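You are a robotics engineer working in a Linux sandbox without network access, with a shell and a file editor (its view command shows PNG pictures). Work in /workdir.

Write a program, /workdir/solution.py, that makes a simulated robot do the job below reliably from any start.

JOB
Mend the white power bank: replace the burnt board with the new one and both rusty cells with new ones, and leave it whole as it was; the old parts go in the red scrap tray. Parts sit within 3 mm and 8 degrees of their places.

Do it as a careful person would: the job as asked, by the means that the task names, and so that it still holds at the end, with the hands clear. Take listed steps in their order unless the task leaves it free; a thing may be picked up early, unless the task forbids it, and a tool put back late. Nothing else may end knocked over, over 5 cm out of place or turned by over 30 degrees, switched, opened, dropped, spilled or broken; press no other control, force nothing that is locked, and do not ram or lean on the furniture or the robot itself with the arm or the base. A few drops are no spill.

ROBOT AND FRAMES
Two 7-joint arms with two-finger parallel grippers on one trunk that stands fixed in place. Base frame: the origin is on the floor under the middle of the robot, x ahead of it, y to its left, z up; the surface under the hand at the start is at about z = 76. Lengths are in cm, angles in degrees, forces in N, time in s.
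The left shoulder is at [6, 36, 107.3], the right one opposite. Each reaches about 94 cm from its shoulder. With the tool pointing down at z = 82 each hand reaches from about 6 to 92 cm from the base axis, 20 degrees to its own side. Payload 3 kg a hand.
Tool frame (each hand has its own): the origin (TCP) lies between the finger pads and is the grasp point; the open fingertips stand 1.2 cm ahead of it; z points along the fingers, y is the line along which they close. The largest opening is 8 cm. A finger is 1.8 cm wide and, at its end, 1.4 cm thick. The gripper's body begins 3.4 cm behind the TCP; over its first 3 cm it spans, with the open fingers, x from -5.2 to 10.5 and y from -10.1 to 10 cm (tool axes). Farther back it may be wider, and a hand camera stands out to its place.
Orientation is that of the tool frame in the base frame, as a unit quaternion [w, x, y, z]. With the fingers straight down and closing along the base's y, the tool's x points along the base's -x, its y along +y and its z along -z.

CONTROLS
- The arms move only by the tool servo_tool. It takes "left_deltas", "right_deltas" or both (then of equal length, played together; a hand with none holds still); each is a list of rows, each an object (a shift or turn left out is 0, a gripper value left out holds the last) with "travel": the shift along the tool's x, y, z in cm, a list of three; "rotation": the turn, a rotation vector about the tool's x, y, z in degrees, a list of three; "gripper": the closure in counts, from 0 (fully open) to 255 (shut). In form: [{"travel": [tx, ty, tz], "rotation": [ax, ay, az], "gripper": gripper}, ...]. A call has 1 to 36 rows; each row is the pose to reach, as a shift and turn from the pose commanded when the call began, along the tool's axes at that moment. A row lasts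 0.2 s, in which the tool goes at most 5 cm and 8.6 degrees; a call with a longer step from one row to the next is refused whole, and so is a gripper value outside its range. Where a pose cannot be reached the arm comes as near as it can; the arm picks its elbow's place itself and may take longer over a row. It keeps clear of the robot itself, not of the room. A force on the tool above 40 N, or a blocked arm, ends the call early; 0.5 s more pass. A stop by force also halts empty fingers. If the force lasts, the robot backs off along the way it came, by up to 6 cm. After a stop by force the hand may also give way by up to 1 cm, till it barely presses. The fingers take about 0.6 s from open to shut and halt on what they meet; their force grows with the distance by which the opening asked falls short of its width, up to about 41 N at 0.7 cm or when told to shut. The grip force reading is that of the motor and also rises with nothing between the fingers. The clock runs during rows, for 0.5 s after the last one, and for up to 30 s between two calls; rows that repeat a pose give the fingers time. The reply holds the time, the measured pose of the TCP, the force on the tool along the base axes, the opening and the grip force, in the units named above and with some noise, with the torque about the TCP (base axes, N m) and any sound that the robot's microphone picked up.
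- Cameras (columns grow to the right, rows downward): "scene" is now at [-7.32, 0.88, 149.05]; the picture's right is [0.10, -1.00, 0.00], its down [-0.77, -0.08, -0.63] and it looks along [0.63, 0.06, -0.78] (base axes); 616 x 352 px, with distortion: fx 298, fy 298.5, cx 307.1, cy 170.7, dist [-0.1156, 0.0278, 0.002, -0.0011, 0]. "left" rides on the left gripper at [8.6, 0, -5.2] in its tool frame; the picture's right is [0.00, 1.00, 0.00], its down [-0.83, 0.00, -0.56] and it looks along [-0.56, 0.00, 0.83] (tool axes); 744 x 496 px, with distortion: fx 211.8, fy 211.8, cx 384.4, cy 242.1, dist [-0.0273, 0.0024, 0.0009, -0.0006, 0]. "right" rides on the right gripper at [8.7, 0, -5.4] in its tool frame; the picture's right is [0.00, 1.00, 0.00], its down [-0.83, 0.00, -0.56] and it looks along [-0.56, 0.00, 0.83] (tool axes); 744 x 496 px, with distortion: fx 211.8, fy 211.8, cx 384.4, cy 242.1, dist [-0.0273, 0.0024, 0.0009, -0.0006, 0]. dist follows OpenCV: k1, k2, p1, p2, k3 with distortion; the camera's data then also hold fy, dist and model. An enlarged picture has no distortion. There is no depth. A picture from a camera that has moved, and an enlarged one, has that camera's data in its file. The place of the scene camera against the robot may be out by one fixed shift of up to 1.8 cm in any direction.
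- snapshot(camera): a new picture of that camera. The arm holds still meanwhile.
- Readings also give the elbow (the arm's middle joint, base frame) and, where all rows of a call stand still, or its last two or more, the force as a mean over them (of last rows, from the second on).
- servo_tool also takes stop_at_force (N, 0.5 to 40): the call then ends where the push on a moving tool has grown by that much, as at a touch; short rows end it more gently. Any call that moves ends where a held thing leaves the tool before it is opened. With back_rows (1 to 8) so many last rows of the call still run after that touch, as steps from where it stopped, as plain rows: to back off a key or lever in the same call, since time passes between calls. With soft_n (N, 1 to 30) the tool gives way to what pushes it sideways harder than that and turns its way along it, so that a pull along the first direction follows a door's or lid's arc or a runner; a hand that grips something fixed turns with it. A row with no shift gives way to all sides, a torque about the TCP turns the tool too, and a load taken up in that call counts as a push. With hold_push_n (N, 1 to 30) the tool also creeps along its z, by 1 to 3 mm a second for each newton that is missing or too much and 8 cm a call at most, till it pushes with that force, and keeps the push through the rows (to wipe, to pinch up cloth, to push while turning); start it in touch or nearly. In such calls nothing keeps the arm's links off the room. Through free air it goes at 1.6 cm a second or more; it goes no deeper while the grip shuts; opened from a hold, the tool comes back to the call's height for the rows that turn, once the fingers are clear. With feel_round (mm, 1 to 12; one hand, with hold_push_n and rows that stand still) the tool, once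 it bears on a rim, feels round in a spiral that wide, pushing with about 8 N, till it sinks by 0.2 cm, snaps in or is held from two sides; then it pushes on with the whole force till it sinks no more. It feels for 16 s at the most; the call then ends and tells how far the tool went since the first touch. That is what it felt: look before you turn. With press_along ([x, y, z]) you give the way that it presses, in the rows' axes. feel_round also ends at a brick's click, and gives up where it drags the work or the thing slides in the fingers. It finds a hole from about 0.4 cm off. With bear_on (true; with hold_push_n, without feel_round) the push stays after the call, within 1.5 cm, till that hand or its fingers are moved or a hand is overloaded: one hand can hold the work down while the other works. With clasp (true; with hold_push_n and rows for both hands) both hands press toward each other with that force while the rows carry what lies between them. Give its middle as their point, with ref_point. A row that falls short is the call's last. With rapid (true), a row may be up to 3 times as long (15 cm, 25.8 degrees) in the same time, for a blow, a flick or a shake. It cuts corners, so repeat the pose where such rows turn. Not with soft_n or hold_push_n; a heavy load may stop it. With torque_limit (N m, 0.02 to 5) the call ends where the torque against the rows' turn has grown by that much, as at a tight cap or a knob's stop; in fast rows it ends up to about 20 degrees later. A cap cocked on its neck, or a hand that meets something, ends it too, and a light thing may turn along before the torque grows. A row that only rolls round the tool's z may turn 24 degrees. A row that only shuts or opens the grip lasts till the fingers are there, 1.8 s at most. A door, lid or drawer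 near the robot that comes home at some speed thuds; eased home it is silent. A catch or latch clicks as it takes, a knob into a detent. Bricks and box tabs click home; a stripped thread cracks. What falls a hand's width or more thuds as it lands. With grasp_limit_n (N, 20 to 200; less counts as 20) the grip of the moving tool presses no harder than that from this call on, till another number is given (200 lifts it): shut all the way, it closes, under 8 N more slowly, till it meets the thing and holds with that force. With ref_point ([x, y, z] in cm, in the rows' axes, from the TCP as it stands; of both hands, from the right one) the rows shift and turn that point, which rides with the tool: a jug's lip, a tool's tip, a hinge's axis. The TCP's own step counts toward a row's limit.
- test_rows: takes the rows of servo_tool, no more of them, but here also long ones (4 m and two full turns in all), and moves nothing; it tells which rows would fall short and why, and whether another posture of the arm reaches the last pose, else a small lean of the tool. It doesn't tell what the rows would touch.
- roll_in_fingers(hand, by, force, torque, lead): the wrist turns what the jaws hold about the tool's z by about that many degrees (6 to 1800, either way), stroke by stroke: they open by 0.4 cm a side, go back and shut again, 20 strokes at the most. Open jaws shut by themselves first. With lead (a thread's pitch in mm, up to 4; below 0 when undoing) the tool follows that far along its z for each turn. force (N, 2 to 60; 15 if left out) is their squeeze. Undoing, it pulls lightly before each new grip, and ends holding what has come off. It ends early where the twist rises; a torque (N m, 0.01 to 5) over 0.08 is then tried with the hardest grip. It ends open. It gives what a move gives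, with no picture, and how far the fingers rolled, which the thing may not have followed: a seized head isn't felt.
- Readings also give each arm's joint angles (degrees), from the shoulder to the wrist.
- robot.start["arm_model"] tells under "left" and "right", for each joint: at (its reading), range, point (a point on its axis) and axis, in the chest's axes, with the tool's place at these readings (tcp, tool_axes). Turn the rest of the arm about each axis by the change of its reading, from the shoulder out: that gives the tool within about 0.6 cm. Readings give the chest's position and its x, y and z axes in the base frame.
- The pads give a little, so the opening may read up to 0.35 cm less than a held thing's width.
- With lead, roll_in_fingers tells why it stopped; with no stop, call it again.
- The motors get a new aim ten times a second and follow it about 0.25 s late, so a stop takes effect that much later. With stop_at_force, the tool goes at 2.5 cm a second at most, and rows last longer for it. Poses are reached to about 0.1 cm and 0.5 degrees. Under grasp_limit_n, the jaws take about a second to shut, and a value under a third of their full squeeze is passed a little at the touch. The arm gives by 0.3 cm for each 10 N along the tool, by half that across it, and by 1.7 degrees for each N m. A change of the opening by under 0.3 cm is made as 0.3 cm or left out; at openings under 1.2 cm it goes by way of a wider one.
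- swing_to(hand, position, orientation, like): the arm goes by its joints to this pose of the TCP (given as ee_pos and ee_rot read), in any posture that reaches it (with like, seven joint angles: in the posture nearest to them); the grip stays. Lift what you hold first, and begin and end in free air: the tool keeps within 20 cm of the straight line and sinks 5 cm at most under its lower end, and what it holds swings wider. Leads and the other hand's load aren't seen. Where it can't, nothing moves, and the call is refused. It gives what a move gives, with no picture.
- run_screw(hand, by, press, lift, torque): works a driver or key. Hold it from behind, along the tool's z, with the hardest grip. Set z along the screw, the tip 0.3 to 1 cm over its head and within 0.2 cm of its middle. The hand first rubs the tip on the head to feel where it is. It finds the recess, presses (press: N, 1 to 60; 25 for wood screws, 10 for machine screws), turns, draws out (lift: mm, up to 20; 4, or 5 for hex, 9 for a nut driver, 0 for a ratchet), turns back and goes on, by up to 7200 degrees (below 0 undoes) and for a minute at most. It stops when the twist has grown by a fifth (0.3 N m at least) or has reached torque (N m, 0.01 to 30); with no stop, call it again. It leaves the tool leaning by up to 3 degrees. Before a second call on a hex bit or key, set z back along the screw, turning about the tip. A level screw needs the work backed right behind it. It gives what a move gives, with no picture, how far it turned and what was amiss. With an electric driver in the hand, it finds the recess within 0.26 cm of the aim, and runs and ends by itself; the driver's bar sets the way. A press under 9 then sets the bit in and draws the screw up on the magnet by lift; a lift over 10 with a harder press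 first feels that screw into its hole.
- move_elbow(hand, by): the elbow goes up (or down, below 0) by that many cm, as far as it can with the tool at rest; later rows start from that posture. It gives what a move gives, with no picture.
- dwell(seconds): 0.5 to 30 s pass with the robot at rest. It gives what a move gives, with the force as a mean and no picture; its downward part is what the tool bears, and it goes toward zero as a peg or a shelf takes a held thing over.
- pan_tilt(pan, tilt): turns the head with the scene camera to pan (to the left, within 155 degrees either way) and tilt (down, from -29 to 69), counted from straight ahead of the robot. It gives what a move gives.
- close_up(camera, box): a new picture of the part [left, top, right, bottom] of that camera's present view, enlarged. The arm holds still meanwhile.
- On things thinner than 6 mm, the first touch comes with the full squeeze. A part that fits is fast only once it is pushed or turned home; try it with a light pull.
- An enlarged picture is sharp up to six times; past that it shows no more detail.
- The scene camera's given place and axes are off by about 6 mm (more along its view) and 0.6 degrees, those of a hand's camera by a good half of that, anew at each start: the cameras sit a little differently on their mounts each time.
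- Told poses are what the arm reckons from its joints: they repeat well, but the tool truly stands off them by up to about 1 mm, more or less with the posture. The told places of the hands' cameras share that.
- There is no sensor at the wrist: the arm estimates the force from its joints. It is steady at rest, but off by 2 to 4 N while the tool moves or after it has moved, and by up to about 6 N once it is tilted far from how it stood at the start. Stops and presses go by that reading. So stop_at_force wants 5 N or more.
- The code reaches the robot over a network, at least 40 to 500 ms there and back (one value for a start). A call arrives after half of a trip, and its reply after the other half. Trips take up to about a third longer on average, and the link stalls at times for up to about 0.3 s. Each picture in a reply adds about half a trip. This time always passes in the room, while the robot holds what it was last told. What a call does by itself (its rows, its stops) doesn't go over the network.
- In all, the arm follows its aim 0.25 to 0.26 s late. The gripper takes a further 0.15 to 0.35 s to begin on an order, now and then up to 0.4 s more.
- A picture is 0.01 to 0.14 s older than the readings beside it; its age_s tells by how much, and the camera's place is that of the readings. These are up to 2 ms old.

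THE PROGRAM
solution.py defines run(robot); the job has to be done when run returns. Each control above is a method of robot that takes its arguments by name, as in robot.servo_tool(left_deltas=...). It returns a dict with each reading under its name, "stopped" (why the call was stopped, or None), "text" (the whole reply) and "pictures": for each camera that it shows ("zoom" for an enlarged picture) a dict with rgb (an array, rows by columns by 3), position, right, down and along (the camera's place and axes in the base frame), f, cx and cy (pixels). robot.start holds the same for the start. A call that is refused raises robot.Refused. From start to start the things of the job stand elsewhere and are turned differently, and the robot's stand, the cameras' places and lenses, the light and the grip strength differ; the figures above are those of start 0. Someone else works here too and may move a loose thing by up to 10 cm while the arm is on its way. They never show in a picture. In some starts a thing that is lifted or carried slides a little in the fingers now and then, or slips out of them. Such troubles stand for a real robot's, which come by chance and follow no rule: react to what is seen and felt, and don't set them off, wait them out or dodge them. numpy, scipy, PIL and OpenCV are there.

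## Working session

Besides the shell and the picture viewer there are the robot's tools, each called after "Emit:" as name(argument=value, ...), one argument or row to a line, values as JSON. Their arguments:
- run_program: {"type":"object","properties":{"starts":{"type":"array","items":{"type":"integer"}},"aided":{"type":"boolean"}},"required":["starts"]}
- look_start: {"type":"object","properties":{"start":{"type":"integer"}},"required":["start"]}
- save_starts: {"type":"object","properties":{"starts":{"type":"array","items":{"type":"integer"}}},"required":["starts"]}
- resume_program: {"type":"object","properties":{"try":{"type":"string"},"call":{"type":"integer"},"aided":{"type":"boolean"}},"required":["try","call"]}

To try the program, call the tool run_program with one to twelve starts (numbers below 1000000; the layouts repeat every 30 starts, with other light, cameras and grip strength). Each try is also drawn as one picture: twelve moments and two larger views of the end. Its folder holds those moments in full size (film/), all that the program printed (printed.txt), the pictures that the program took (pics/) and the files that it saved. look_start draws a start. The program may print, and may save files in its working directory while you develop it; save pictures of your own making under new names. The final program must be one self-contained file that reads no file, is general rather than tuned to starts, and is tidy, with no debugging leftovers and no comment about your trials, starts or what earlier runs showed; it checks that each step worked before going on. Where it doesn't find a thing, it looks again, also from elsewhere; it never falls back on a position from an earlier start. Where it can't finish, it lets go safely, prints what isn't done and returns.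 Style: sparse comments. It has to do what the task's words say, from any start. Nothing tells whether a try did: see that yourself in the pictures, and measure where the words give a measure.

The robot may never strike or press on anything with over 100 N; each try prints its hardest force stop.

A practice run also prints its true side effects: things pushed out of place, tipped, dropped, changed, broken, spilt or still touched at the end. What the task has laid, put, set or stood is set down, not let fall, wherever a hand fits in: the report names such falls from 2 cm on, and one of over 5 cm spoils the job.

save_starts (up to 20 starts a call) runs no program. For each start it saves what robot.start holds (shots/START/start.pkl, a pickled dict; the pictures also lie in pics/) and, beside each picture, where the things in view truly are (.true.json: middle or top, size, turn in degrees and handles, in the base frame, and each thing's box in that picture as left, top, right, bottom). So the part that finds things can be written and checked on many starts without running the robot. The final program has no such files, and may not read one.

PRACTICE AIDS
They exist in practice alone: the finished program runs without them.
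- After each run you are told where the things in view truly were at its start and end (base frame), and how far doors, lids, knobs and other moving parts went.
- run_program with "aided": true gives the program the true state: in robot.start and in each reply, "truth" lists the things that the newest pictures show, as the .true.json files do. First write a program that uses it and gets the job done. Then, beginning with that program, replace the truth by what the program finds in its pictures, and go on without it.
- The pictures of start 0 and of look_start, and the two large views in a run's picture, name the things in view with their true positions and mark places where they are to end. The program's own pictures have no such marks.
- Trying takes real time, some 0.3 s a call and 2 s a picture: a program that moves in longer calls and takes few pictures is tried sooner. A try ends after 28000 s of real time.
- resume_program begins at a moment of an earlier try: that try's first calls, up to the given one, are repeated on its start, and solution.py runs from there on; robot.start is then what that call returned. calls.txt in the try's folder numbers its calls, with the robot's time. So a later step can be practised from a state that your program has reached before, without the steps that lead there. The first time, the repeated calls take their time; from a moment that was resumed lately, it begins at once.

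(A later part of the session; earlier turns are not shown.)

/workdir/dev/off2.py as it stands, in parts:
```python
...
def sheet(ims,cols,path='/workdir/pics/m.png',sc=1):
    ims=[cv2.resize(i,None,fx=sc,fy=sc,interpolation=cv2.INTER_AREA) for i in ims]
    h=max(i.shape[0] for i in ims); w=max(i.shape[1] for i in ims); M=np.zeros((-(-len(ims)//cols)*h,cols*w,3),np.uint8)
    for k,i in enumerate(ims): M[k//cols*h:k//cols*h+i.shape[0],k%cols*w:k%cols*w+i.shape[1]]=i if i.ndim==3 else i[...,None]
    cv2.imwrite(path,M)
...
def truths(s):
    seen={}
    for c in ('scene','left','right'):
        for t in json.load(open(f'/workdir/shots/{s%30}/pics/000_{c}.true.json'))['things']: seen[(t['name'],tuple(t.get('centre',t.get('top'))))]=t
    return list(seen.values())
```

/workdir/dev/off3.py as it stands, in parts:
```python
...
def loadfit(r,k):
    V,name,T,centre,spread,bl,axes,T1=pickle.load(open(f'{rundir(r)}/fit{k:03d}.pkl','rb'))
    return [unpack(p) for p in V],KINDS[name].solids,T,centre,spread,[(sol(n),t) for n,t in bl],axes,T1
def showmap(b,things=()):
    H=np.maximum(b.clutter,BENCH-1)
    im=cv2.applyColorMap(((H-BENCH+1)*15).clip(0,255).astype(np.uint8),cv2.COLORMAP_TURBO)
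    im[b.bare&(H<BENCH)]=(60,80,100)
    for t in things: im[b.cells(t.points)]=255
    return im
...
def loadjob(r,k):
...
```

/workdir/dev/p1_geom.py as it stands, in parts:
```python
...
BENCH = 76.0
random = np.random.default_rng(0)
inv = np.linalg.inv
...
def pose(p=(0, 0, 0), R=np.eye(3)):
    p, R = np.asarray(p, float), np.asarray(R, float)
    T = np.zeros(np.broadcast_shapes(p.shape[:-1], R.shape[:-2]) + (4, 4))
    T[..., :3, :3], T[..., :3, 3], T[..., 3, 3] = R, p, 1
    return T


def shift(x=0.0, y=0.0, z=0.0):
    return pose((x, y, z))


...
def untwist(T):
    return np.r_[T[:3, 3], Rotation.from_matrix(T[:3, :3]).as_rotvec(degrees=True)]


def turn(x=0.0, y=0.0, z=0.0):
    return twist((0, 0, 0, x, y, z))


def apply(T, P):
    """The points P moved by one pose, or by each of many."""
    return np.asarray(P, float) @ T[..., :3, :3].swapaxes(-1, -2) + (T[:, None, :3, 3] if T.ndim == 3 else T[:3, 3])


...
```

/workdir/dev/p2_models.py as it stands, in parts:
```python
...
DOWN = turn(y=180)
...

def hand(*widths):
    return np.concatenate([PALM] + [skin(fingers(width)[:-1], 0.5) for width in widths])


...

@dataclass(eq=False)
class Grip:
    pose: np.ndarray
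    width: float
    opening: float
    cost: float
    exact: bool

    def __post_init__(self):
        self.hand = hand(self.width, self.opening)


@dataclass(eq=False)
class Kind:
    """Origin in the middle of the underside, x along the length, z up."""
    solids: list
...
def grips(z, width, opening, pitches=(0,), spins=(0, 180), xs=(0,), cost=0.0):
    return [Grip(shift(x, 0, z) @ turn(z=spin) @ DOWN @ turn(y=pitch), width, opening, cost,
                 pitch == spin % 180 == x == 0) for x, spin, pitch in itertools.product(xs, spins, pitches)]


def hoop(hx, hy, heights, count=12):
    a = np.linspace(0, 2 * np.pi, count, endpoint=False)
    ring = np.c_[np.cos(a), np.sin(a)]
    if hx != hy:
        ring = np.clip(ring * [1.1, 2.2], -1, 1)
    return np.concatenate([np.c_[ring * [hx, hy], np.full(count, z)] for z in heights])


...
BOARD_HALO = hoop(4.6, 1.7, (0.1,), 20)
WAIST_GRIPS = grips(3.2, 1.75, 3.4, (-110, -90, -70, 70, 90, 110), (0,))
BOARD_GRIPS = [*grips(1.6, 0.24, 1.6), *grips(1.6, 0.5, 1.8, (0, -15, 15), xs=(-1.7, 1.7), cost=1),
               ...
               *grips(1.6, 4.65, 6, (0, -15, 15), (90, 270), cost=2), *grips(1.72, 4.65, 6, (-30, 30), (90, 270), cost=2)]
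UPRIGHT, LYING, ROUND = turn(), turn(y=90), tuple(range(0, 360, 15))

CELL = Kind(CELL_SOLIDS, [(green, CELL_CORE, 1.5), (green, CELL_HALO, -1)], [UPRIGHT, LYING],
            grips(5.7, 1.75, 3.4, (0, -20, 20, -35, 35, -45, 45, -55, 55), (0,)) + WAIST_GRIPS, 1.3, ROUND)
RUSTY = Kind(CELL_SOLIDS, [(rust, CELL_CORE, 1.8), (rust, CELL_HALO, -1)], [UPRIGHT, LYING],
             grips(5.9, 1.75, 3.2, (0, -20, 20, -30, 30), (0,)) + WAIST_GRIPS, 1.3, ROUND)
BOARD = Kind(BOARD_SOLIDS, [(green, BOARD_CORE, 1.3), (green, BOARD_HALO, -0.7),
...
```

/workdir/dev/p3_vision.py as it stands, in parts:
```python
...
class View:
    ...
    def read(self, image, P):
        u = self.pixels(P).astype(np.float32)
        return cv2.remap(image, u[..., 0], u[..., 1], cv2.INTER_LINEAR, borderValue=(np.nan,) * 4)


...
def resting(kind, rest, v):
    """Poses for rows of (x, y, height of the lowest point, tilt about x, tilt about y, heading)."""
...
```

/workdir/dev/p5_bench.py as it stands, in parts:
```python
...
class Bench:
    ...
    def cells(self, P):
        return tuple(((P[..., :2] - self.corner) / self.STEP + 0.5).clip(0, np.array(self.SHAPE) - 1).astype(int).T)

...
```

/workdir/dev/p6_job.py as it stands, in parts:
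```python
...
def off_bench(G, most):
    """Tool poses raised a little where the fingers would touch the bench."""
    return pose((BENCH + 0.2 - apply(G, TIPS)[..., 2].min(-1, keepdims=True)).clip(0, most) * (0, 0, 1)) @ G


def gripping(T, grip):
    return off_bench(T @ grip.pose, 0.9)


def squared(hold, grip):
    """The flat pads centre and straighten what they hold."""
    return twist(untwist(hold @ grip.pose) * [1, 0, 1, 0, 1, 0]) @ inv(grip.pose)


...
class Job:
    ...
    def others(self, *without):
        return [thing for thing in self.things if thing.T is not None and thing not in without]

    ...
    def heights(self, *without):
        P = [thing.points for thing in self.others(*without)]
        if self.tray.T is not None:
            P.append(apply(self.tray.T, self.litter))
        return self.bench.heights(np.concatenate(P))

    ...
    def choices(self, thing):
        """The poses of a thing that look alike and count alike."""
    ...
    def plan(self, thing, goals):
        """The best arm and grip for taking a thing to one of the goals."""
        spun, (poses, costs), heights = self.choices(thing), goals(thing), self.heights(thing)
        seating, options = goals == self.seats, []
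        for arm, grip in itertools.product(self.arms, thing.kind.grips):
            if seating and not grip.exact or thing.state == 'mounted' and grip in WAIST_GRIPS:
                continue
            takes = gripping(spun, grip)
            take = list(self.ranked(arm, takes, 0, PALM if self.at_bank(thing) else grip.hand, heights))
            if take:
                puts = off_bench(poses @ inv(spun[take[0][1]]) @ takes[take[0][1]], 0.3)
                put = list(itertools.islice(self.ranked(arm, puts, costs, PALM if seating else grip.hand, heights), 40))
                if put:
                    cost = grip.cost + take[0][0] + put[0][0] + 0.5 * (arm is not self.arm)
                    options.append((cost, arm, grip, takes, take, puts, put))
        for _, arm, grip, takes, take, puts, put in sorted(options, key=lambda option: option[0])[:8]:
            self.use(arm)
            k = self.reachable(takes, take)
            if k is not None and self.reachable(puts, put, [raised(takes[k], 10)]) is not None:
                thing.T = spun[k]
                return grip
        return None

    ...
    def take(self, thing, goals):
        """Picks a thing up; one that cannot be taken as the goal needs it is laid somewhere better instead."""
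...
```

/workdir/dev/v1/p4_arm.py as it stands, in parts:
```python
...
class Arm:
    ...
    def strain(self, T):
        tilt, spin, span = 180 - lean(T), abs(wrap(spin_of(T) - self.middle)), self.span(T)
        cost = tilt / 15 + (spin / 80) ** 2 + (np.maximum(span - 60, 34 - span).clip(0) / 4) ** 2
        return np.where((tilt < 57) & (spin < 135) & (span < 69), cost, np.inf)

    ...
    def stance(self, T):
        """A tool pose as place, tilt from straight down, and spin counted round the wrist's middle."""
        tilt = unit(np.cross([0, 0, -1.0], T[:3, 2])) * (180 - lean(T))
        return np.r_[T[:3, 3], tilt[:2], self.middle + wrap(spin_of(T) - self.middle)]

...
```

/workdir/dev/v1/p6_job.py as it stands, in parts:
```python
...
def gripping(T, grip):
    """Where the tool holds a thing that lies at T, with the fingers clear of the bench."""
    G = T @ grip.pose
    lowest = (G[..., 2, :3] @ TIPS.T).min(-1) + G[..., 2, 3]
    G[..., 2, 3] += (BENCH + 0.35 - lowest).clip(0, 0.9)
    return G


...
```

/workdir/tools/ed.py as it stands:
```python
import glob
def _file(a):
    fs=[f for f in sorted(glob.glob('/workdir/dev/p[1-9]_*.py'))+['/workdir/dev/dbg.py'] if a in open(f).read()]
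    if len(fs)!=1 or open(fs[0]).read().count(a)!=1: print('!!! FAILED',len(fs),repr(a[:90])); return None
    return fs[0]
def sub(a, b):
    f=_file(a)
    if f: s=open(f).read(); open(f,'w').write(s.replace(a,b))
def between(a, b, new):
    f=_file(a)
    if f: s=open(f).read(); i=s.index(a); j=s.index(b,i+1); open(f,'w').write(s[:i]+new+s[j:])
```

View /workdir/pics/m.png

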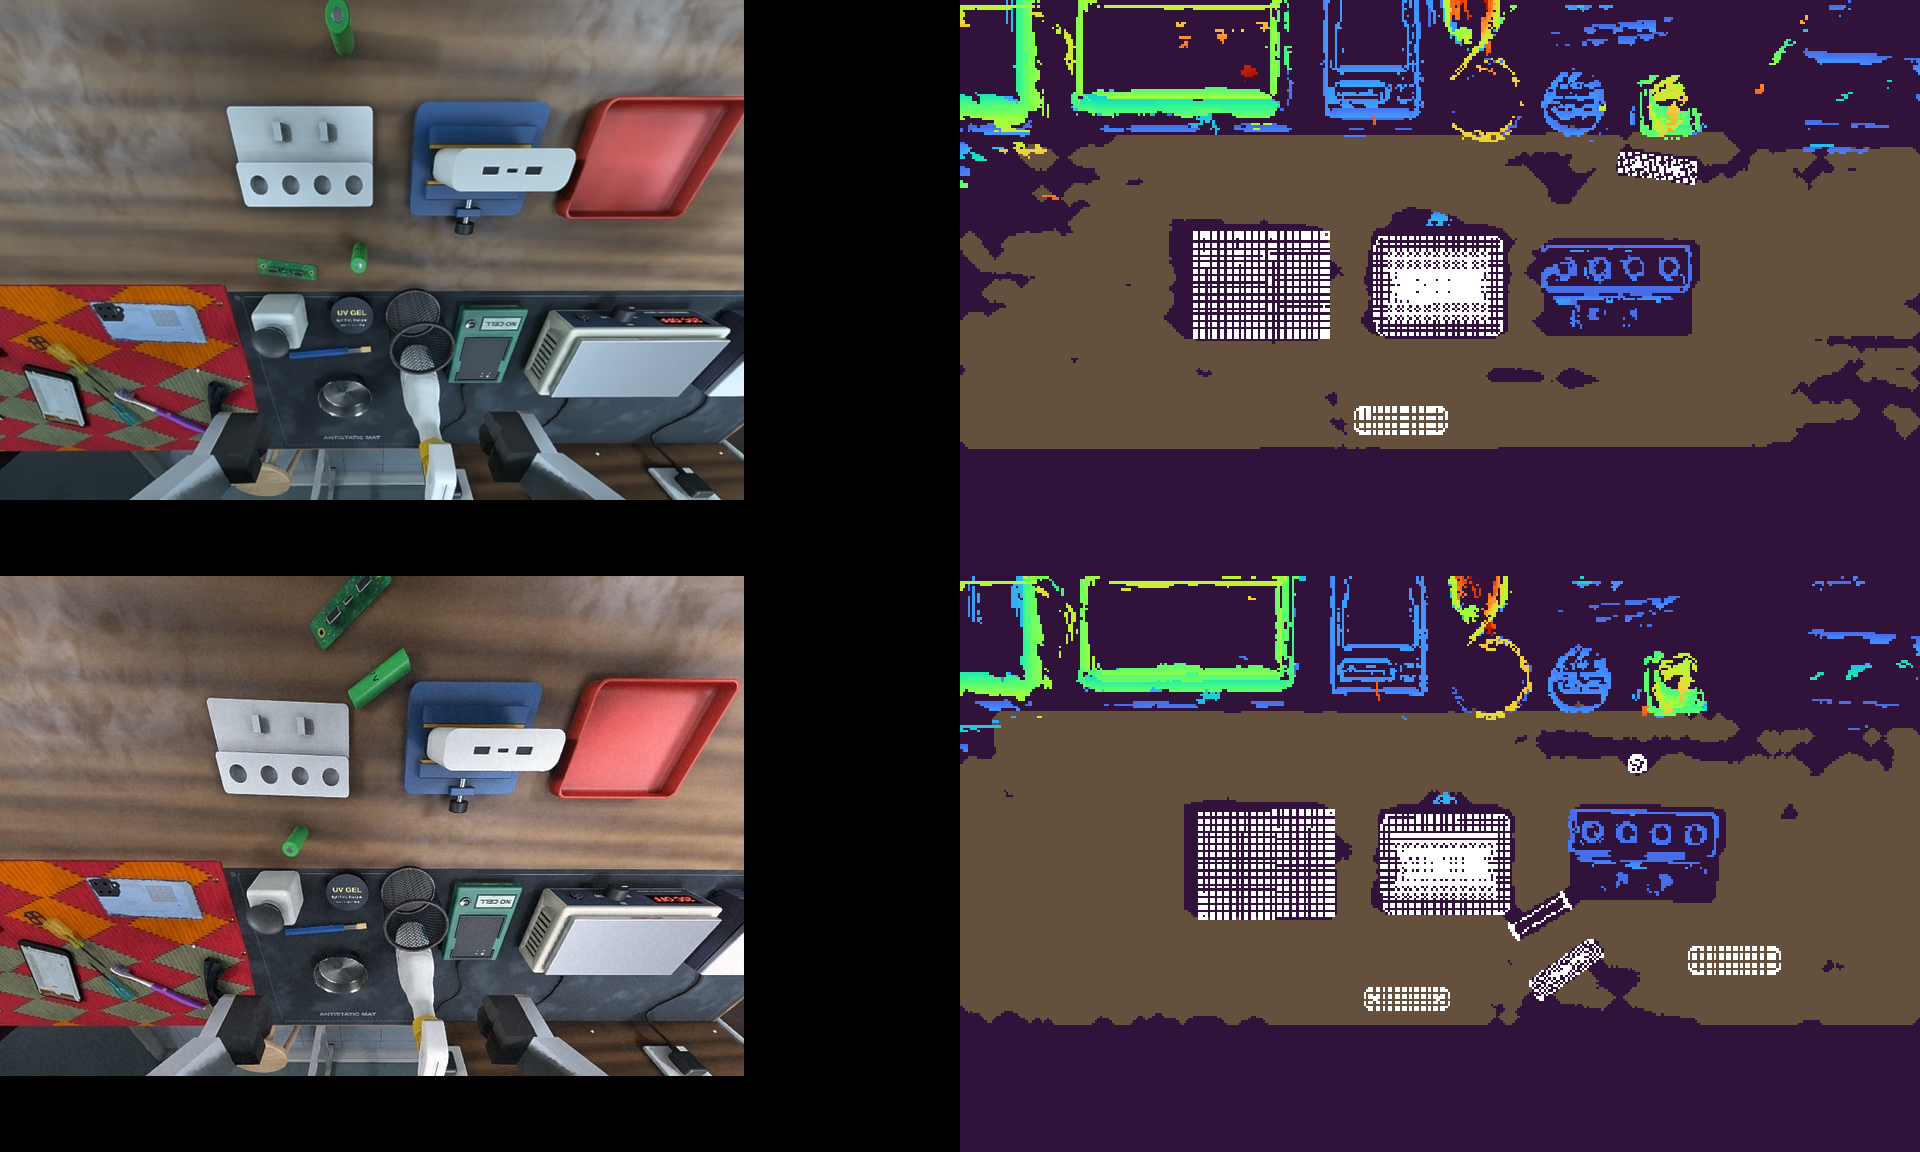

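```bash
cd /workdir && cat > dev/t7.py <<'E'
exec(open('/workdir/dev/off3.py').read())
for r,k,nm in (('022_start40',11,'board'),('022_start59',8,'cell')):
    j=loadjob(r,k); th=j.board if nm=='board' else j.cells[0]
    H=j.heights(th); spun=j.choices(th)
    for arm in j.arms:
        for g in th.kind.grips:
            takes=gripping(spun,g); st=arm.strain(takes)
            for T,s in zip(takes,st):
                if np.isfinite(s):
                    P=apply(T,g.hand); bad=P[:,2]<H[0][j.bench.cells(P)]
                    if nm=='board' or bad.sum()<40: print(nm,arm.side,untwist(inv(DOWN)@g.pose)[[0,2,4,5]].round(1),g.width,arm.stance(T)[3:].round(),'strain',s.round(1),'bad',bad.sum(),g.hand[bad].mean(0).round(1) if bad.any() else '',P[bad].mean(0).round(1) if bad.any() else '')
E
python dev/t7.py 2>&1 | cut -c1-170 | head -90
```

```text
board right [  -0.    -1.6   -0.  -180. ] 0.24 [ 0. -0. 82.] strain 0.0 bad 148 [-0.1 -5.2 -4. ] [ 67.5 -22.5  81.6]
board right [   1.7   -1.6   -0.  -180. ] 0.5 [ 0. -0. 82.] strain 0.0 bad 146 [ 1.  -5.1 -4. ] [ 67.5 -21.8  81.6]
board right [   1.7   -1.6   -0.  -178.5] 0.5 [15. -2. 82.] strain 1.0 bad 162 [ 0.2 -5.  -3.9] [ 67.4 -22.   81.3]
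board right [   1.7   -1.6    0.  -178.5] 0.5 [-15.   2.  82.] strain 1.0 bad 101 [ 1.2 -5.  -4. ] [ 67.5 -20.9  81.8]
board right [  -1.7   -1.6   -0.  -180. ] 0.5 [ 0. -0. 82.] strain 0.0 bad 133 [-0.9 -5.2 -4.1] [ 67.4 -23.3  81.7]
board right [  -1.7   -1.6   -0.  -178.5] 0.5 [15. -2. 82.] strain 1.0 bad 90 [-1.6 -5.3 -4.3] [ 67.4 -23.8  82.2]
board right [  -1.7   -1.6    0.  -178.5] 0.5 [-15.   2.  82.] strain 1.0 bad 153 [-0.3 -5.1 -4. ] [ 67.4 -22.9  81.4]
board right [   1.7   -1.7   -0.  -173.9] 0.5 [30. -4. 82.] strain 2.0 bad 176 [-0.2 -5.  -4.1] [ 67.3 -22.6  81.4]
board right [   1.7   -1.7    0.  -173.9] 0.5 [-30.   4.  82.] strain 2.0 bad 55 [ 0.5 -5.  -4. ] [ 67.8 -19.3  81.4]
board right [  -1.7   -1.7   -0.  -173.9] 0.5 [30. -4. 82.] strain 2.0 bad 46 [-0.7 -5.8 -4.6] [ 67.6 -25.9  82. ]
board right [  -1.7   -1.7    0.  -173.9] 0.5 [-30.   4.  82.] strain 2.0 bad 178 [ 0.3 -5.4 -4.3] [ 67.7 -22.3  81.6]
board right [ -0.   -1.6   0.  -90. ] 4.65 [ 0. -0. -8.] strain 1.1 bad 40 [-4.6 -0.2 -5.9] [ 66.9 -22.6  83.5]
board right [ -0.   -1.6 -11.8 -89.4] 4.65 [ -2. -15.  -8.] strain 2.1 bad 10 [-5.1 -0.  -5.4] [ 65.9 -22.3  84.1]
board right [ -0.   -1.6  11.8 -89.4] 4.65 [ 2. 15. -8.] strain 2.1 bad 103 [-3.6  0.1 -6.1] [ 67.4 -22.4  82.6]
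board right [-0.  -1.6  0.  90. ] 4.65 [  0.  -0. 172.] strain 1.5 bad 51 [ 6.8  0.4 -6.3] [ 69.1 -23.2  83.9]
board right [ -0.   -1.6 -11.8  89.4] 4.65 [  2.  15. 172.] strain 2.5 bad 111 [ 5.  -0.1 -6.7] [ 68.9 -22.7  82.8]
board right [-0.  -1.6 11.8 89.4] 4.65 [ -2. -15. 172.] strain 2.5 bad 27 [ 8.1  0.  -5.3] [ 68.8 -22.7  84.8]
board right [ -0.   -1.7 -23.5 -87.8] 4.65 [ -4. -30.  -8.] strain 3.1 bad 22 [10.4 -0.1 -5.1] [ 50.9 -20.1  77. ]
board right [ -0.   -1.7  23.5 -87.8] 4.65 [ 4. 30. -8.] strain 3.1 bad 188 [-2.6 -0.1 -6.5] [ 67.8 -22.6  82. ]
board right [ -0.   -1.7 -23.5  87.8] 4.65 [  4.  30. 172.] strain 3.5 bad 177 [ 3.2  0.  -7. ] [ 68.5 -22.7  82.2]
board right [-0.  -1.7 23.5 87.8] 4.65 [ -4. -30. 172.] strain 3.5 bad 7 [ 7.9  0.3 -4.7] [ 66.8 -22.7  85.8]
board left [  1.7  -1.6 -15.    0. ] 0.5 [-15.   2. -98.] strain 5.8 bad 101 [-1.2  5.  -4. ] [ 67.5 -20.9  81.8]
board left [  1.7  -1.7 -30.    0. ] 0.5 [-30.   4. -98.] strain 5.0 bad 63 [ 0.8  4.6 -4.4] [ 67.6 -17.9  81.1]
board left [ -1.7  -1.7 -30.    0. ] 0.5 [-30.   4. -98.] strain 6.7 bad 186 [ 0.2  5.2 -4.4] [ 67.6 -21.9  81.4]
board left [ -0.   -1.6 -11.8 -89.4] 4.65 [ -2. -15.  -8.] strain 6.5 bad 10 [-5.1 -0.  -5.4] [ 65.9 -22.3  84.1]
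board left [-0.  -1.6 11.8 89.4] 4.65 [  -2.  -15. -188.] strain 7.8 bad 27 [ 8.1  0.  -5.3] [ 68.8 -22.7  84.8]
board left [ -0.   -1.7 -23.5 -87.8] 4.65 [ -4. -30.  -8.] strain 5.0 bad 22 [10.4 -0.1 -5.1] [ 50.9 -20.1  77. ]
board left [-0.  -1.7 23.5 87.8] 4.65 [  -4.  -30. -188.] strain 6.3 bad 7 [ 7.9  0.3 -4.7] [ 66.8 -22.7  85.8]
cell right [ -0.   -5.7 -55.    0. ] 1.75 [-15. -39. 111.] strain 3.0 bad 27 [-1.1  5.6 -0.9] [48.4  2.1 75.8]
cell right [  -0.    -3.2 -110.    -0. ] 1.75 [ 28.  -0. 123.] strain 2.2 bad 3 [10.6  0.7 -4.7] [59.9 -9.2 78.2]
cell right [  -0.    -3.2 -110.    -0. ] 1.75 [ 20.  12. 121.] strain 1.9 bad 7 [ 7.5 -1.2 -3.1] [59.8 -5.2 77.4]
cell right [  -0.    -3.2 -110.    -0. ] 1.75 [ 13.  24. 119.] strain 2.1 bad 3 [11.3 -1.  -4.7] [61.9 -8.7 77.8]
cell right [ -0.   -3.2 -90.    0. ] 1.75 [ 18. -24. 120.] strain 2.3 bad 37 [0.2 3.5 0.6] [52.3 -0.3 75.9]
cell right [ -0.   -3.2 -90.    0. ] 1.75 [ 10. -11. 121.] strain 1.3 bad 6 [-2.3 -9.4 -3.7] [60.7  7.1 84.3]
cell right [ -0.   -3.2 -90.    0. ] 1.75 [  3.   2. 121.] strain 0.5 bad 20 [-2.6 -8.  -5.4] [60.4  7.2 83. ]
cell right [ -0.   -3.2 -90.    0. ] 1.75 [ -5.  15. 121.] strain 1.4 bad 29 [-2.3 -7.2 -5.2] [60.7  7.3 81.4]
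cell right [ -0.   -3.2 -70.    0. ] 1.75 [ -1. -34. 115.] strain 2.5 bad 35 [-0.5  3.4  0.3] [52.1  0.2 76.1]
cell right [ -0.   -3.2 -70.    0. ] 1.75 [ -7. -21. 118.] strain 1.8 bad 14 [-1.9 -9.4 -4. ] [60.3  7.9 83.8]
cell right [ -0.   -3.2 -70.    0. ] 1.75 [-14.  -9. 121.] strain 1.4 bad 29 [-1.8 -8.  -5.2] [59.9  8.1 82. ]
cell right [-0.  -3.2 70.   0. ] 1.75 [-14.  -9. -59.] strain 3.9 bad 29 [ 1.8  8.  -5.2] [59.9  8.1 82. ]
cell right [-0.  -3.2 90.   0. ] 1.75 [  3.   2. -59.] strain 3.0 bad 20 [ 2.6  8.  -5.4] [60.4  7.2 83. ]
cell right [-0.  -3.2 90.   0. ] 1.75 [ -5.  15. -59.] strain 3.8 bad 29 [ 2.3  7.2 -5.2] [60.7  7.3 81.4]
cell right [-0.  -3.2 90.   0. ] 1.75 [ 18. -24. -60.] strain 4.9 bad 37 [-0.2 -3.5  0.6] [52.3 -0.3 75.9]
cell right [-0.  -3.2 90.   0. ] 1.75 [ 10. -11. -59.] strain 3.8 bad 6 [ 2.3  9.4 -3.7] [60.7  7.1 84.3]
cell right [ -0.   -3.2 110.    0. ] 1.75 [ 20.  12. -59.] strain 4.4 bad 2 [0.9 3.1 0.9] [56.7  3.8 77. ]
cell right [ -0.   -3.2 110.    0. ] 1.75 [ 35. -13. -54.] strain 5.1 bad 38 [-1.6 -4.8 -1.9] [51.6 -3.1 76.7]
cell right [ -0.   -3.2 110.    0. ] 1.75 [ 28.  -0. -57.] strain 4.6 bad 0  
cell left [-0.  -5.7 55.   0. ] 1.75 [-15. -39. -69.] strain 2.8 bad 35 [ 3.2 -4.7 -1.8] [48.   4.6 75.9]
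cell left [-0.  -3.2 70.   0. ] 1.75 [-14.  -9. -59.] strain 1.2 bad 29 [ 1.8  8.  -5.2] [59.9  8.1 82. ]
cell left [-0.  -3.2 70.   0. ] 1.75 [ -1. -34. -65.] strain 2.3 bad 35 [ 0.5 -3.4  0.3] [52.1  0.2 76.1]
cell left [-0.  -3.2 70.   0. ] 1.75 [ -7. -21. -62.] strain 1.5 bad 14 [ 1.9  9.4 -4. ] [60.3  7.9 83.8]
cell left [-0.  -3.2 90.   0. ] 1.75 [  3.   2. -59.] strain 0.3 bad 20 [ 2.6  8.  -5.4] [60.4  7.2 83. ]
cell left [-0.  -3.2 90.   0. ] 1.75 [ -5.  15. -59.] strain 1.1 bad 29 [ 2.3  7.2 -5.2] [60.7  7.3 81.4]
cell left [-0.  -3.2 90.   0. ] 1.75 [ 18. -24. -60.] strain 2.0 bad 37 [-0.2 -3.5  0.6] [52.3 -0.3 75.9]
cell left [-0.  -3.2 90.   0. ] 1.75 [ 10. -11. -59.] strain 1.1 bad 6 [ 2.3  9.4 -3.7] [60.7  7.1 84.3]
cell left [ -0.   -3.2 110.    0. ] 1.75 [ 20.  12. -59.] strain 1.6 bad 2 [0.9 3.1 0.9] [56.7  3.8 77. ]
cell left [ -0.   -3.2 110.    0. ] 1.75 [ 13.  24. -61.] strain 2.1 bad 0  
cell left [ -0.   -3.2 110.    0. ] 1.75 [ 35. -13. -54.] strain 2.6 bad 38 [-1.6 -4.8 -1.9] [51.6 -3.1 76.7]
cell left [ -0.   -3.2 110.    0. ] 1.75 [ 28.  -0. -57.] strain 1.9 bad 0  
```

```bash
cd /workdir && python - <<'E'
exec(open('tools/ed.py').read())
between('WAIST_GRIPS = grips(','UPRIGHT, LYING, ROUND =','''WAIST_GRIPS = [grip for z in (3.2, 2.2, 4.2, 1.2, 5.2)
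               for grip in grips(z, 1.75, 3.2, both(60, 75, 90, 105, 120), (0,), cost=abs(z - 3.2))]
BOARD_GRIPS = [*grips(1.6, 0.24, 1.6),
               *grips(1.6, 0.5, 1.8, (0, *both(15)), xs=both(1.7), cost=1),
               *grips(1.72, 0.5, 1.8, both(30, 42), xs=both(1.7), cost=1),
               *grips(1.6, 4.65, 6, (0, *both(8, 15)), (90, 270), cost=2),
               *grips(1.72, 4.65, 6, both(22, 30, 42), (90, 270), cost=2)]
''')
sub('''def hoop(hx''','''def both(*values):
    return [sign * value for value in values for sign in (-1, 1)]


def hoop(hx''')
sub("(0, -20, 20, -35, 35, -45, 45, -55, 55)","(0, *both(20, 35, 45, 55))")
sub("(0, -20, 20, -30, 30)","(0, *both(20, 30))")
E
cat > dev/t8.py <<'E'
exec(open('/workdir/dev/off3.py').read())
for r,k,nm in (('022_start40',11,'board'),('022_start59',8,'cell')):
    j=loadjob(r,k); th=j.board if nm=='board' else j.cells[0]
    if nm=='cell': th.T=loadfit(r,38)[-1]
    for goals in [j.seats]+[functools.partial(j.spots,rest=rest) for rest in th.kind.rests]:
        t=time.time(); g=j.plan(th,goals)
        print(nm,g and (j.arm.side,untwist(inv(DOWN)@g.pose)[[0,2,4,5]].round(1),g.width,j.arm.stance(gripping(th.T,g)).round()),time.time()-t)
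E
python dev/t8.py; python - <<'E'
exec(open('/workdir/dev/off3.py').read())
for s in range(30):
    T={}
    for t in truths(s): T.setdefault(t['name'],[]).append(t)
    if s==0: print({k:v[0] for k,v in T.items()})
E
```

```text
board None 0.0074346065521240234
board ('right', array([-0. , -1.7, 32.9, 85.6]), 4.65, array([ 62., -22.,  78.,  -6., -42., 172.])) 0.5719630718231201
cell None 0.008172988891601562
cell None 0.1850273609161377
cell ('right', array([  -0. ,   -2.2, -105. ,   -0. ]), 1.75, array([ 55.,   0.,  78.,  13.,   8., 121.])) 0.20042181015014648
{'green cell': {'name': 'green cell', 'centre': [43.5, 3.8, 79.2], 'size': [1.8, 1.8, 6.5], 'yaw': 163.0, 'tilt': 0, 'foot_top_z': [76.0, 82.5], 'box': [589, -20, 606, -13]}, 'new board': {'name': 'new board', 'centre': [63.1, -18.5, 78.0], 'size': [8.0, 2.2, 1.2], 'yaw': 95.0, 'tilt': 0, 'foot_top_z': [77.4, 78.6], 'box': [364, 150, 418, 171]}, 'white outer shell': {'name': 'white outer shell', 'centre': [55.0, 6.0, 83.5], 'size': [9.4, 2.9, 7.7], 'yaw': -90.0, 'tilt': 0, 'foot_top_z': [79.6, 87.3], 'box': [551, 75, 712, 120]}, 'burnt board': {'name': 'burnt board', 'centre': [55.0, 6.0, 86.4], 'size': [8.0, 2.2, 1.2], 'yaw': -90.0, 'tilt': 0, 'foot_top_z': [85.8, 87.0], 'box': [632, 95, 680, 104]}, 'scrap': {'name': 'scrap', 'top': [55.0, 24.5, 76.4], 'size': [13.4, 10.4], 'yaw': -90.0}, 'alcohol dish': {'name': 'alcohol dish', 'centre': [74.0, -18.0, 84.4], 'moves': 'slides', 'axis': [0.0, 0.0, -1.0], 'now': -0.0, 'shut_open': [0.0, 0.7], 'box': [378, 235, 410, 261]}, 'alcohol dispenser': {'name': 'alcohol dispenser', 'centre': [74.0, -18.0, 79.7], 'size': [5.8, 5.8, 7.4], 'yaw': 90.0, 'tilt': 0, 'foot_top_z': [76.0, 83.4], 'box': [375, 207, 413, 253]}, 'warming plate dial': {'name': 'warming plate dial', 'centre':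 [73.0, 30.8, 79.1], 'handles': [[72.8, 30.8, 79.1]], 'moves': 'turns', 'axis': [1.0, 0.0, 0.0], 'pivot': [73.7, 30.8, 79.1], 'now': -90.0, 'shut_open': [-90.0, 90.0], 'box': [657, 218, 683, 232]}, 'new parts stand': {'name': 'new parts stand', 'centre': [59.8, -13.0, 76.7], 'size': [15.0, 9.2, 1.4], 'yaw': -96.0, 'tilt': 0, 'foot_top_z': [76.0, 77.4], 'box': [375, 91, 490, 175]}, 'warming plate key': {'name': 'warming plate key', 'centre': [73.6, 25.2, 79.3], 'handles': [[73.4, 25.2, 79.3]], 'moves': 'slides', 'axis': [1.0, 0.0, 0.0], 'now': -0.0, 'shut_open': [0.0, 0.2], 'box': [633, 225, 646, 231]}, 'red scrap tray': {'name': 'red scrap tray', 'centre': [55.0, 24.5, 77.2], 'size': [14.0, 11.0, 2.5], 'yaw': -90.0, 'tilt': 0, 'foot_top_z': [76.0, 78.5], 'box': [628, 43, 769, 150]}, 'glue tin lid': {'name': 'glue tin lid', 'centre': [74.0, -8.0, 77.7], 'size': [6.3, 6.3, 0.8], 'yaw': 90.0, 'tilt': 0, 'foot_top_z': [77.4, 78.1], 'box': [431, 207, 468, 241]}, 'tin of ultraviolet glue': {'name': 'tin of ultraviolet glue', 'centre': [74.0, -8.0, 77.0], 'size': [6.0, 6.0, 2.0], 'yaw': 90.0, 'tilt': 0, 'foot_top_z': [76.0, 78.0], 'box': [431, 205, 459, 223]}, 'warming plate': {'name': 'warming plate', 'centre': [80.3, 33.0, 79.7], 'size': [22.0, 13.0, 7.4], 'yaw': -90.0, 'tilt': 0, 'foot_top_z': [76.0, 83.4], 'box': [575, 222, 756, 295]}, 'tool pot': {'name': 'tool pot', 'centre': [74.5, 1.2, 80.9], 'size': [8.0, 8.0, 9.8], 'yaw': 90.0, 'tilt': 0, 'foot_top_z': [76.0, 85.8], 'box': [473, 203, 553, 276]}}
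```

```bash
cd /workdir && cat > dev/t9.py <<'E'
exec(open('/workdir/dev/off3.py').read())
rng=np.random.default_rng(1)
ims=[]
for r in ('022_start31','022_start34','022_start46','022_start49'):
  for k,nm,rest in ((11,'board',UPRIGHT),(8,'cell',UPRIGHT),(8,'lying',LYING)):
    j=loadjob(r,k); th=j.board if nm=='board' else j.cells[0]
    im=cv2.resize(showmap(j.bench,j.others(th)),None,fx=2,fy=2,interpolation=0)
    tops=j.heights(th)[0]; n=0; res=[0,0,0]
    free=ndimage.binary_closing(j.bench.bare,iterations=5)&(tops<BENCH+0.5)
    free[:int((30-20)/0.25)]=False
    while n<40:
        v=np.array([[*(j.bench.middle+[rng.uniform(-20,14),rng.uniform(-32,12)]),0,0,0,rng.uniform(0,360)]])
        T=resting(th.kind,rest,v)[0]
        if not free[j.bench.cells(apply(T,th.kind.skin))].all(): continue
        th.T=T; n+=1; col=(0,0,255); w=2
        if j.plan(th,j.seats): col=(0,255,0); w=0
        elif any(j.plan(th,functools.partial(j.spots,rest=q)) for q in th.kind.rests): col=(0,255,255); w=1
        res[w]+=1
        c=j.bench.cells(th.points); im[c[0]*2,c[1]*2]=col
    print(r,nm,res,j.bench.middle,flush=True); ims.append(im[::-1,::-1][60:440,200:])
sheet(ims,3)
E
time python dev/t9.py
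```

```text
022_start31 board [7, 26, 7] [49.673  6.314]
022_start31 cell [40, 0, 0] [49.673  6.314]
022_start31 lying [0, 30, 10] [49.673  6.314]
022_start34 board [11, 27, 2] [59.844  1.369]
022_start34 cell [39, 1, 0] [59.844  1.369]
022_start34 lying [0, 27, 13] [59.844  1.369]
022_start46 board [15, 16, 9] [60.208  6.436]
022_start46 cell [38, 1, 1] [60.208  6.436]
022_start46 lying [0, 28, 12] [60.208  6.436]
022_start49 board [21, 16, 3] [60.019 -3.447]
022_start49 cell [39, 0, 1] [60.019 -3.447]
022_start49 lying [0, 27, 13] [60.019 -3.447]
real	2m39.678s
user	3m13.564s
sys	0m8.237s
```

View /workdir/pics/m.png

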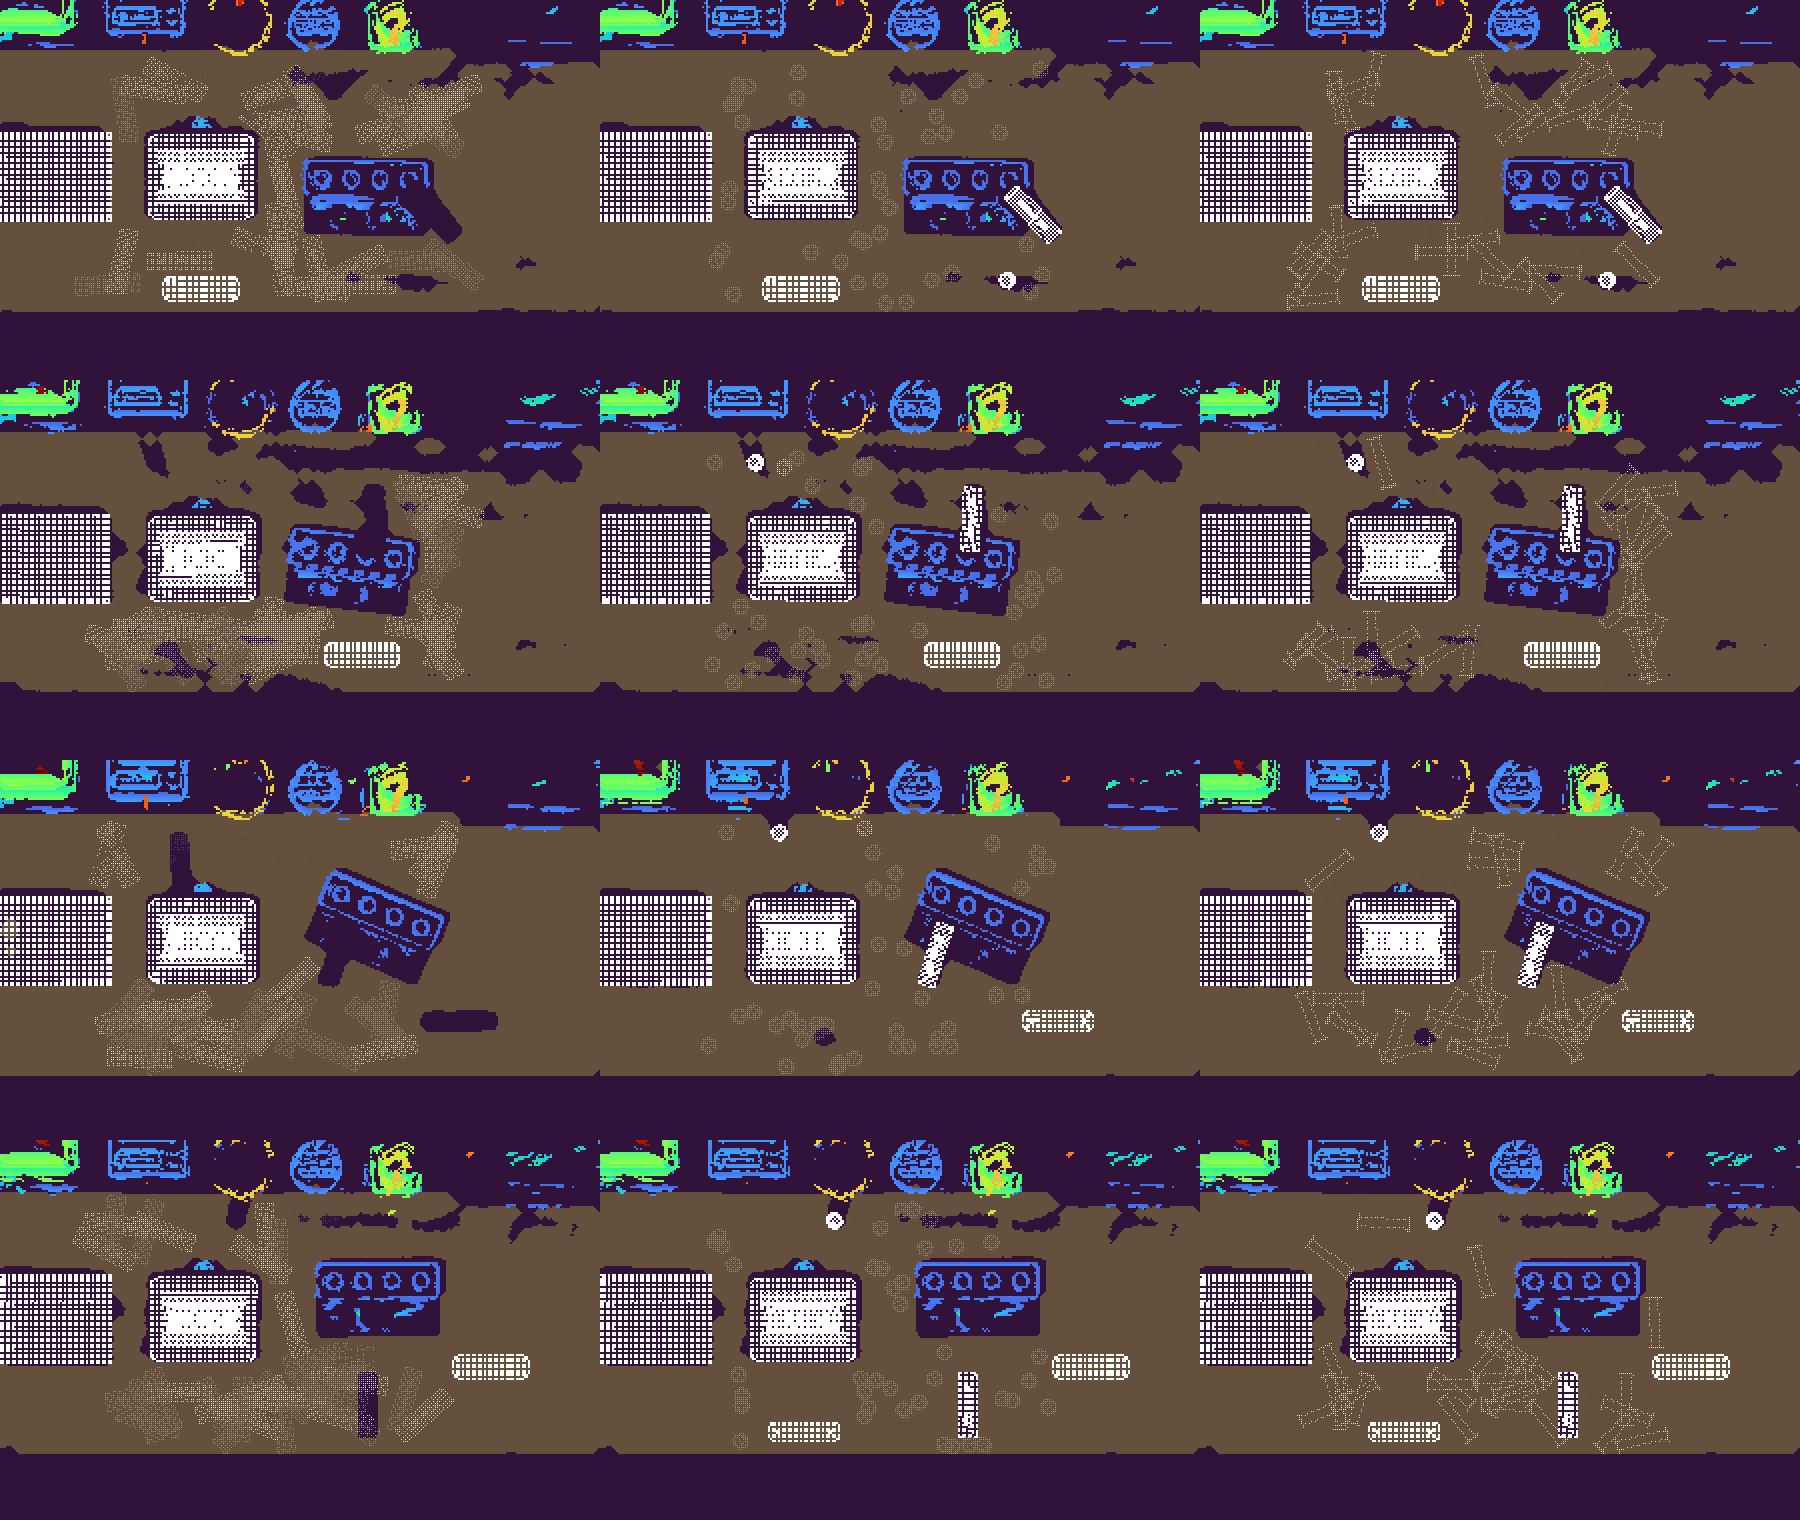

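```bash
cd /workdir && python - <<'E'
exec(open('tools/ed.py').read())
between('''@dataclass(eq=False)
class Grip:''','''@dataclass(eq=False)
class Kind''','''@dataclass(eq=False)
class Grip:
    pose: np.ndarray  # of the tool in the thing's frame
    width: float
    opening: float
    cost: float = 0.0
    exact: bool = False  # good for fitting the part into the bank
    skew: float = 0.0  # the hand comes turned by so much, and the closing pads turn the thing

    @property
    def hand(self):
        return hand(self.width, self.opening)


''')
sub('''def hand(*widths):''','''@functools.cache
def hand(*widths):''')
sub('''def both(*values):''','''def skewed(straight, wider):
    return [Grip(grip.pose, grip.width, min(grip.opening + wider * abs(skew), 8), grip.cost + abs(skew) / 7, skew=skew)
            for grip in straight for skew in (0, *both(18, 36))]


def both(*values):''')
between('WAIST_GRIPS = [grip','UPRIGHT, LYING, ROUND =','''WAIST_GRIPS = skewed([grip for z in (3.2, 1.7, 4.7)
                      for grip in grips(z, 1.75, 3.2, both(60, 75, 90, 105, 120), (0,), cost=abs(z - 3.2))], 0.04)
END_GRIPS = skewed([Grip(shift(z=3.24) @ turn(y=90) @ turn(z=spin), 6.45, 7.6, 3) for spin in both(90)], 0.04)
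BOARD_GRIPS = [*grips(1.6, 0.24, 1.6),
               *skewed(grips(1.6, 0.5, 1.8, (0, *both(15)), xs=both(1.7), cost=1), 0.035),
               *skewed(grips(1.72, 0.5, 1.8, both(30, 42), xs=both(1.7), cost=1), 0.035),
               *skewed(grips(1.6, 4.65, 6, (0, *both(8, 15)), (90, 270), cost=2), 0.02),
               *skewed(grips(1.72, 4.65, 6, both(22, 30, 42), (90, 270), cost=2), 0.02)]
''')
sub("(0, *both(20, 35, 45, 55)), (0,)) + WAIST_GRIPS,","(0, *both(20, 35, 45, 55)), (0,)) + WAIST_GRIPS + END_GRIPS,")
sub("(0, *both(20, 30)), (0,)) + WAIST_GRIPS,","(0, *both(20, 30)), (0,)) + WAIST_GRIPS + END_GRIPS,")
sub('''    return off_bench(T @ grip.pose, 0.9)
''','''    G = T @ grip.pose
    return off_bench(pose(G[..., :3, 3], (turn(z=grip.skew) @ G)[..., :3, :3]), 0.9)
''')
sub('''                puts = off_bench(poses @ inv(spun[take[0][1]]) @ takes[take[0][1]], 0.3)
''','''                k = take[0][1]
                puts = off_bench(poses @ inv(squared(inv(takes[k]) @ spun[k], grip)), 0.3)
''')
E
time python dev/t9.py
```

```text
022_start31 board [7, 30, 3] [49.673  6.314]
022_start31 cell [40, 0, 0] [49.673  6.314]
022_start31 lying [0, 38, 2] [49.673  6.314]
022_start34 board [11, 29, 0] [59.844  1.369]
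022_start34 cell [39, 1, 0] [59.844  1.369]
022_start34 lying [0, 38, 2] [59.844  1.369]
022_start46 board [15, 23, 2] [60.208  6.436]
022_start46 cell [38, 1, 1] [60.208  6.436]
022_start46 lying [0, 37, 3] [60.208  6.436]
022_start49 board [21, 19, 0] [60.019 -3.447]
022_start49 cell [39, 0, 1] [60.019 -3.447]
022_start49 lying [0, 35, 5] [60.019 -3.447]
real	7m56.290s
user	8m32.544s
sys	0m5.667s
```

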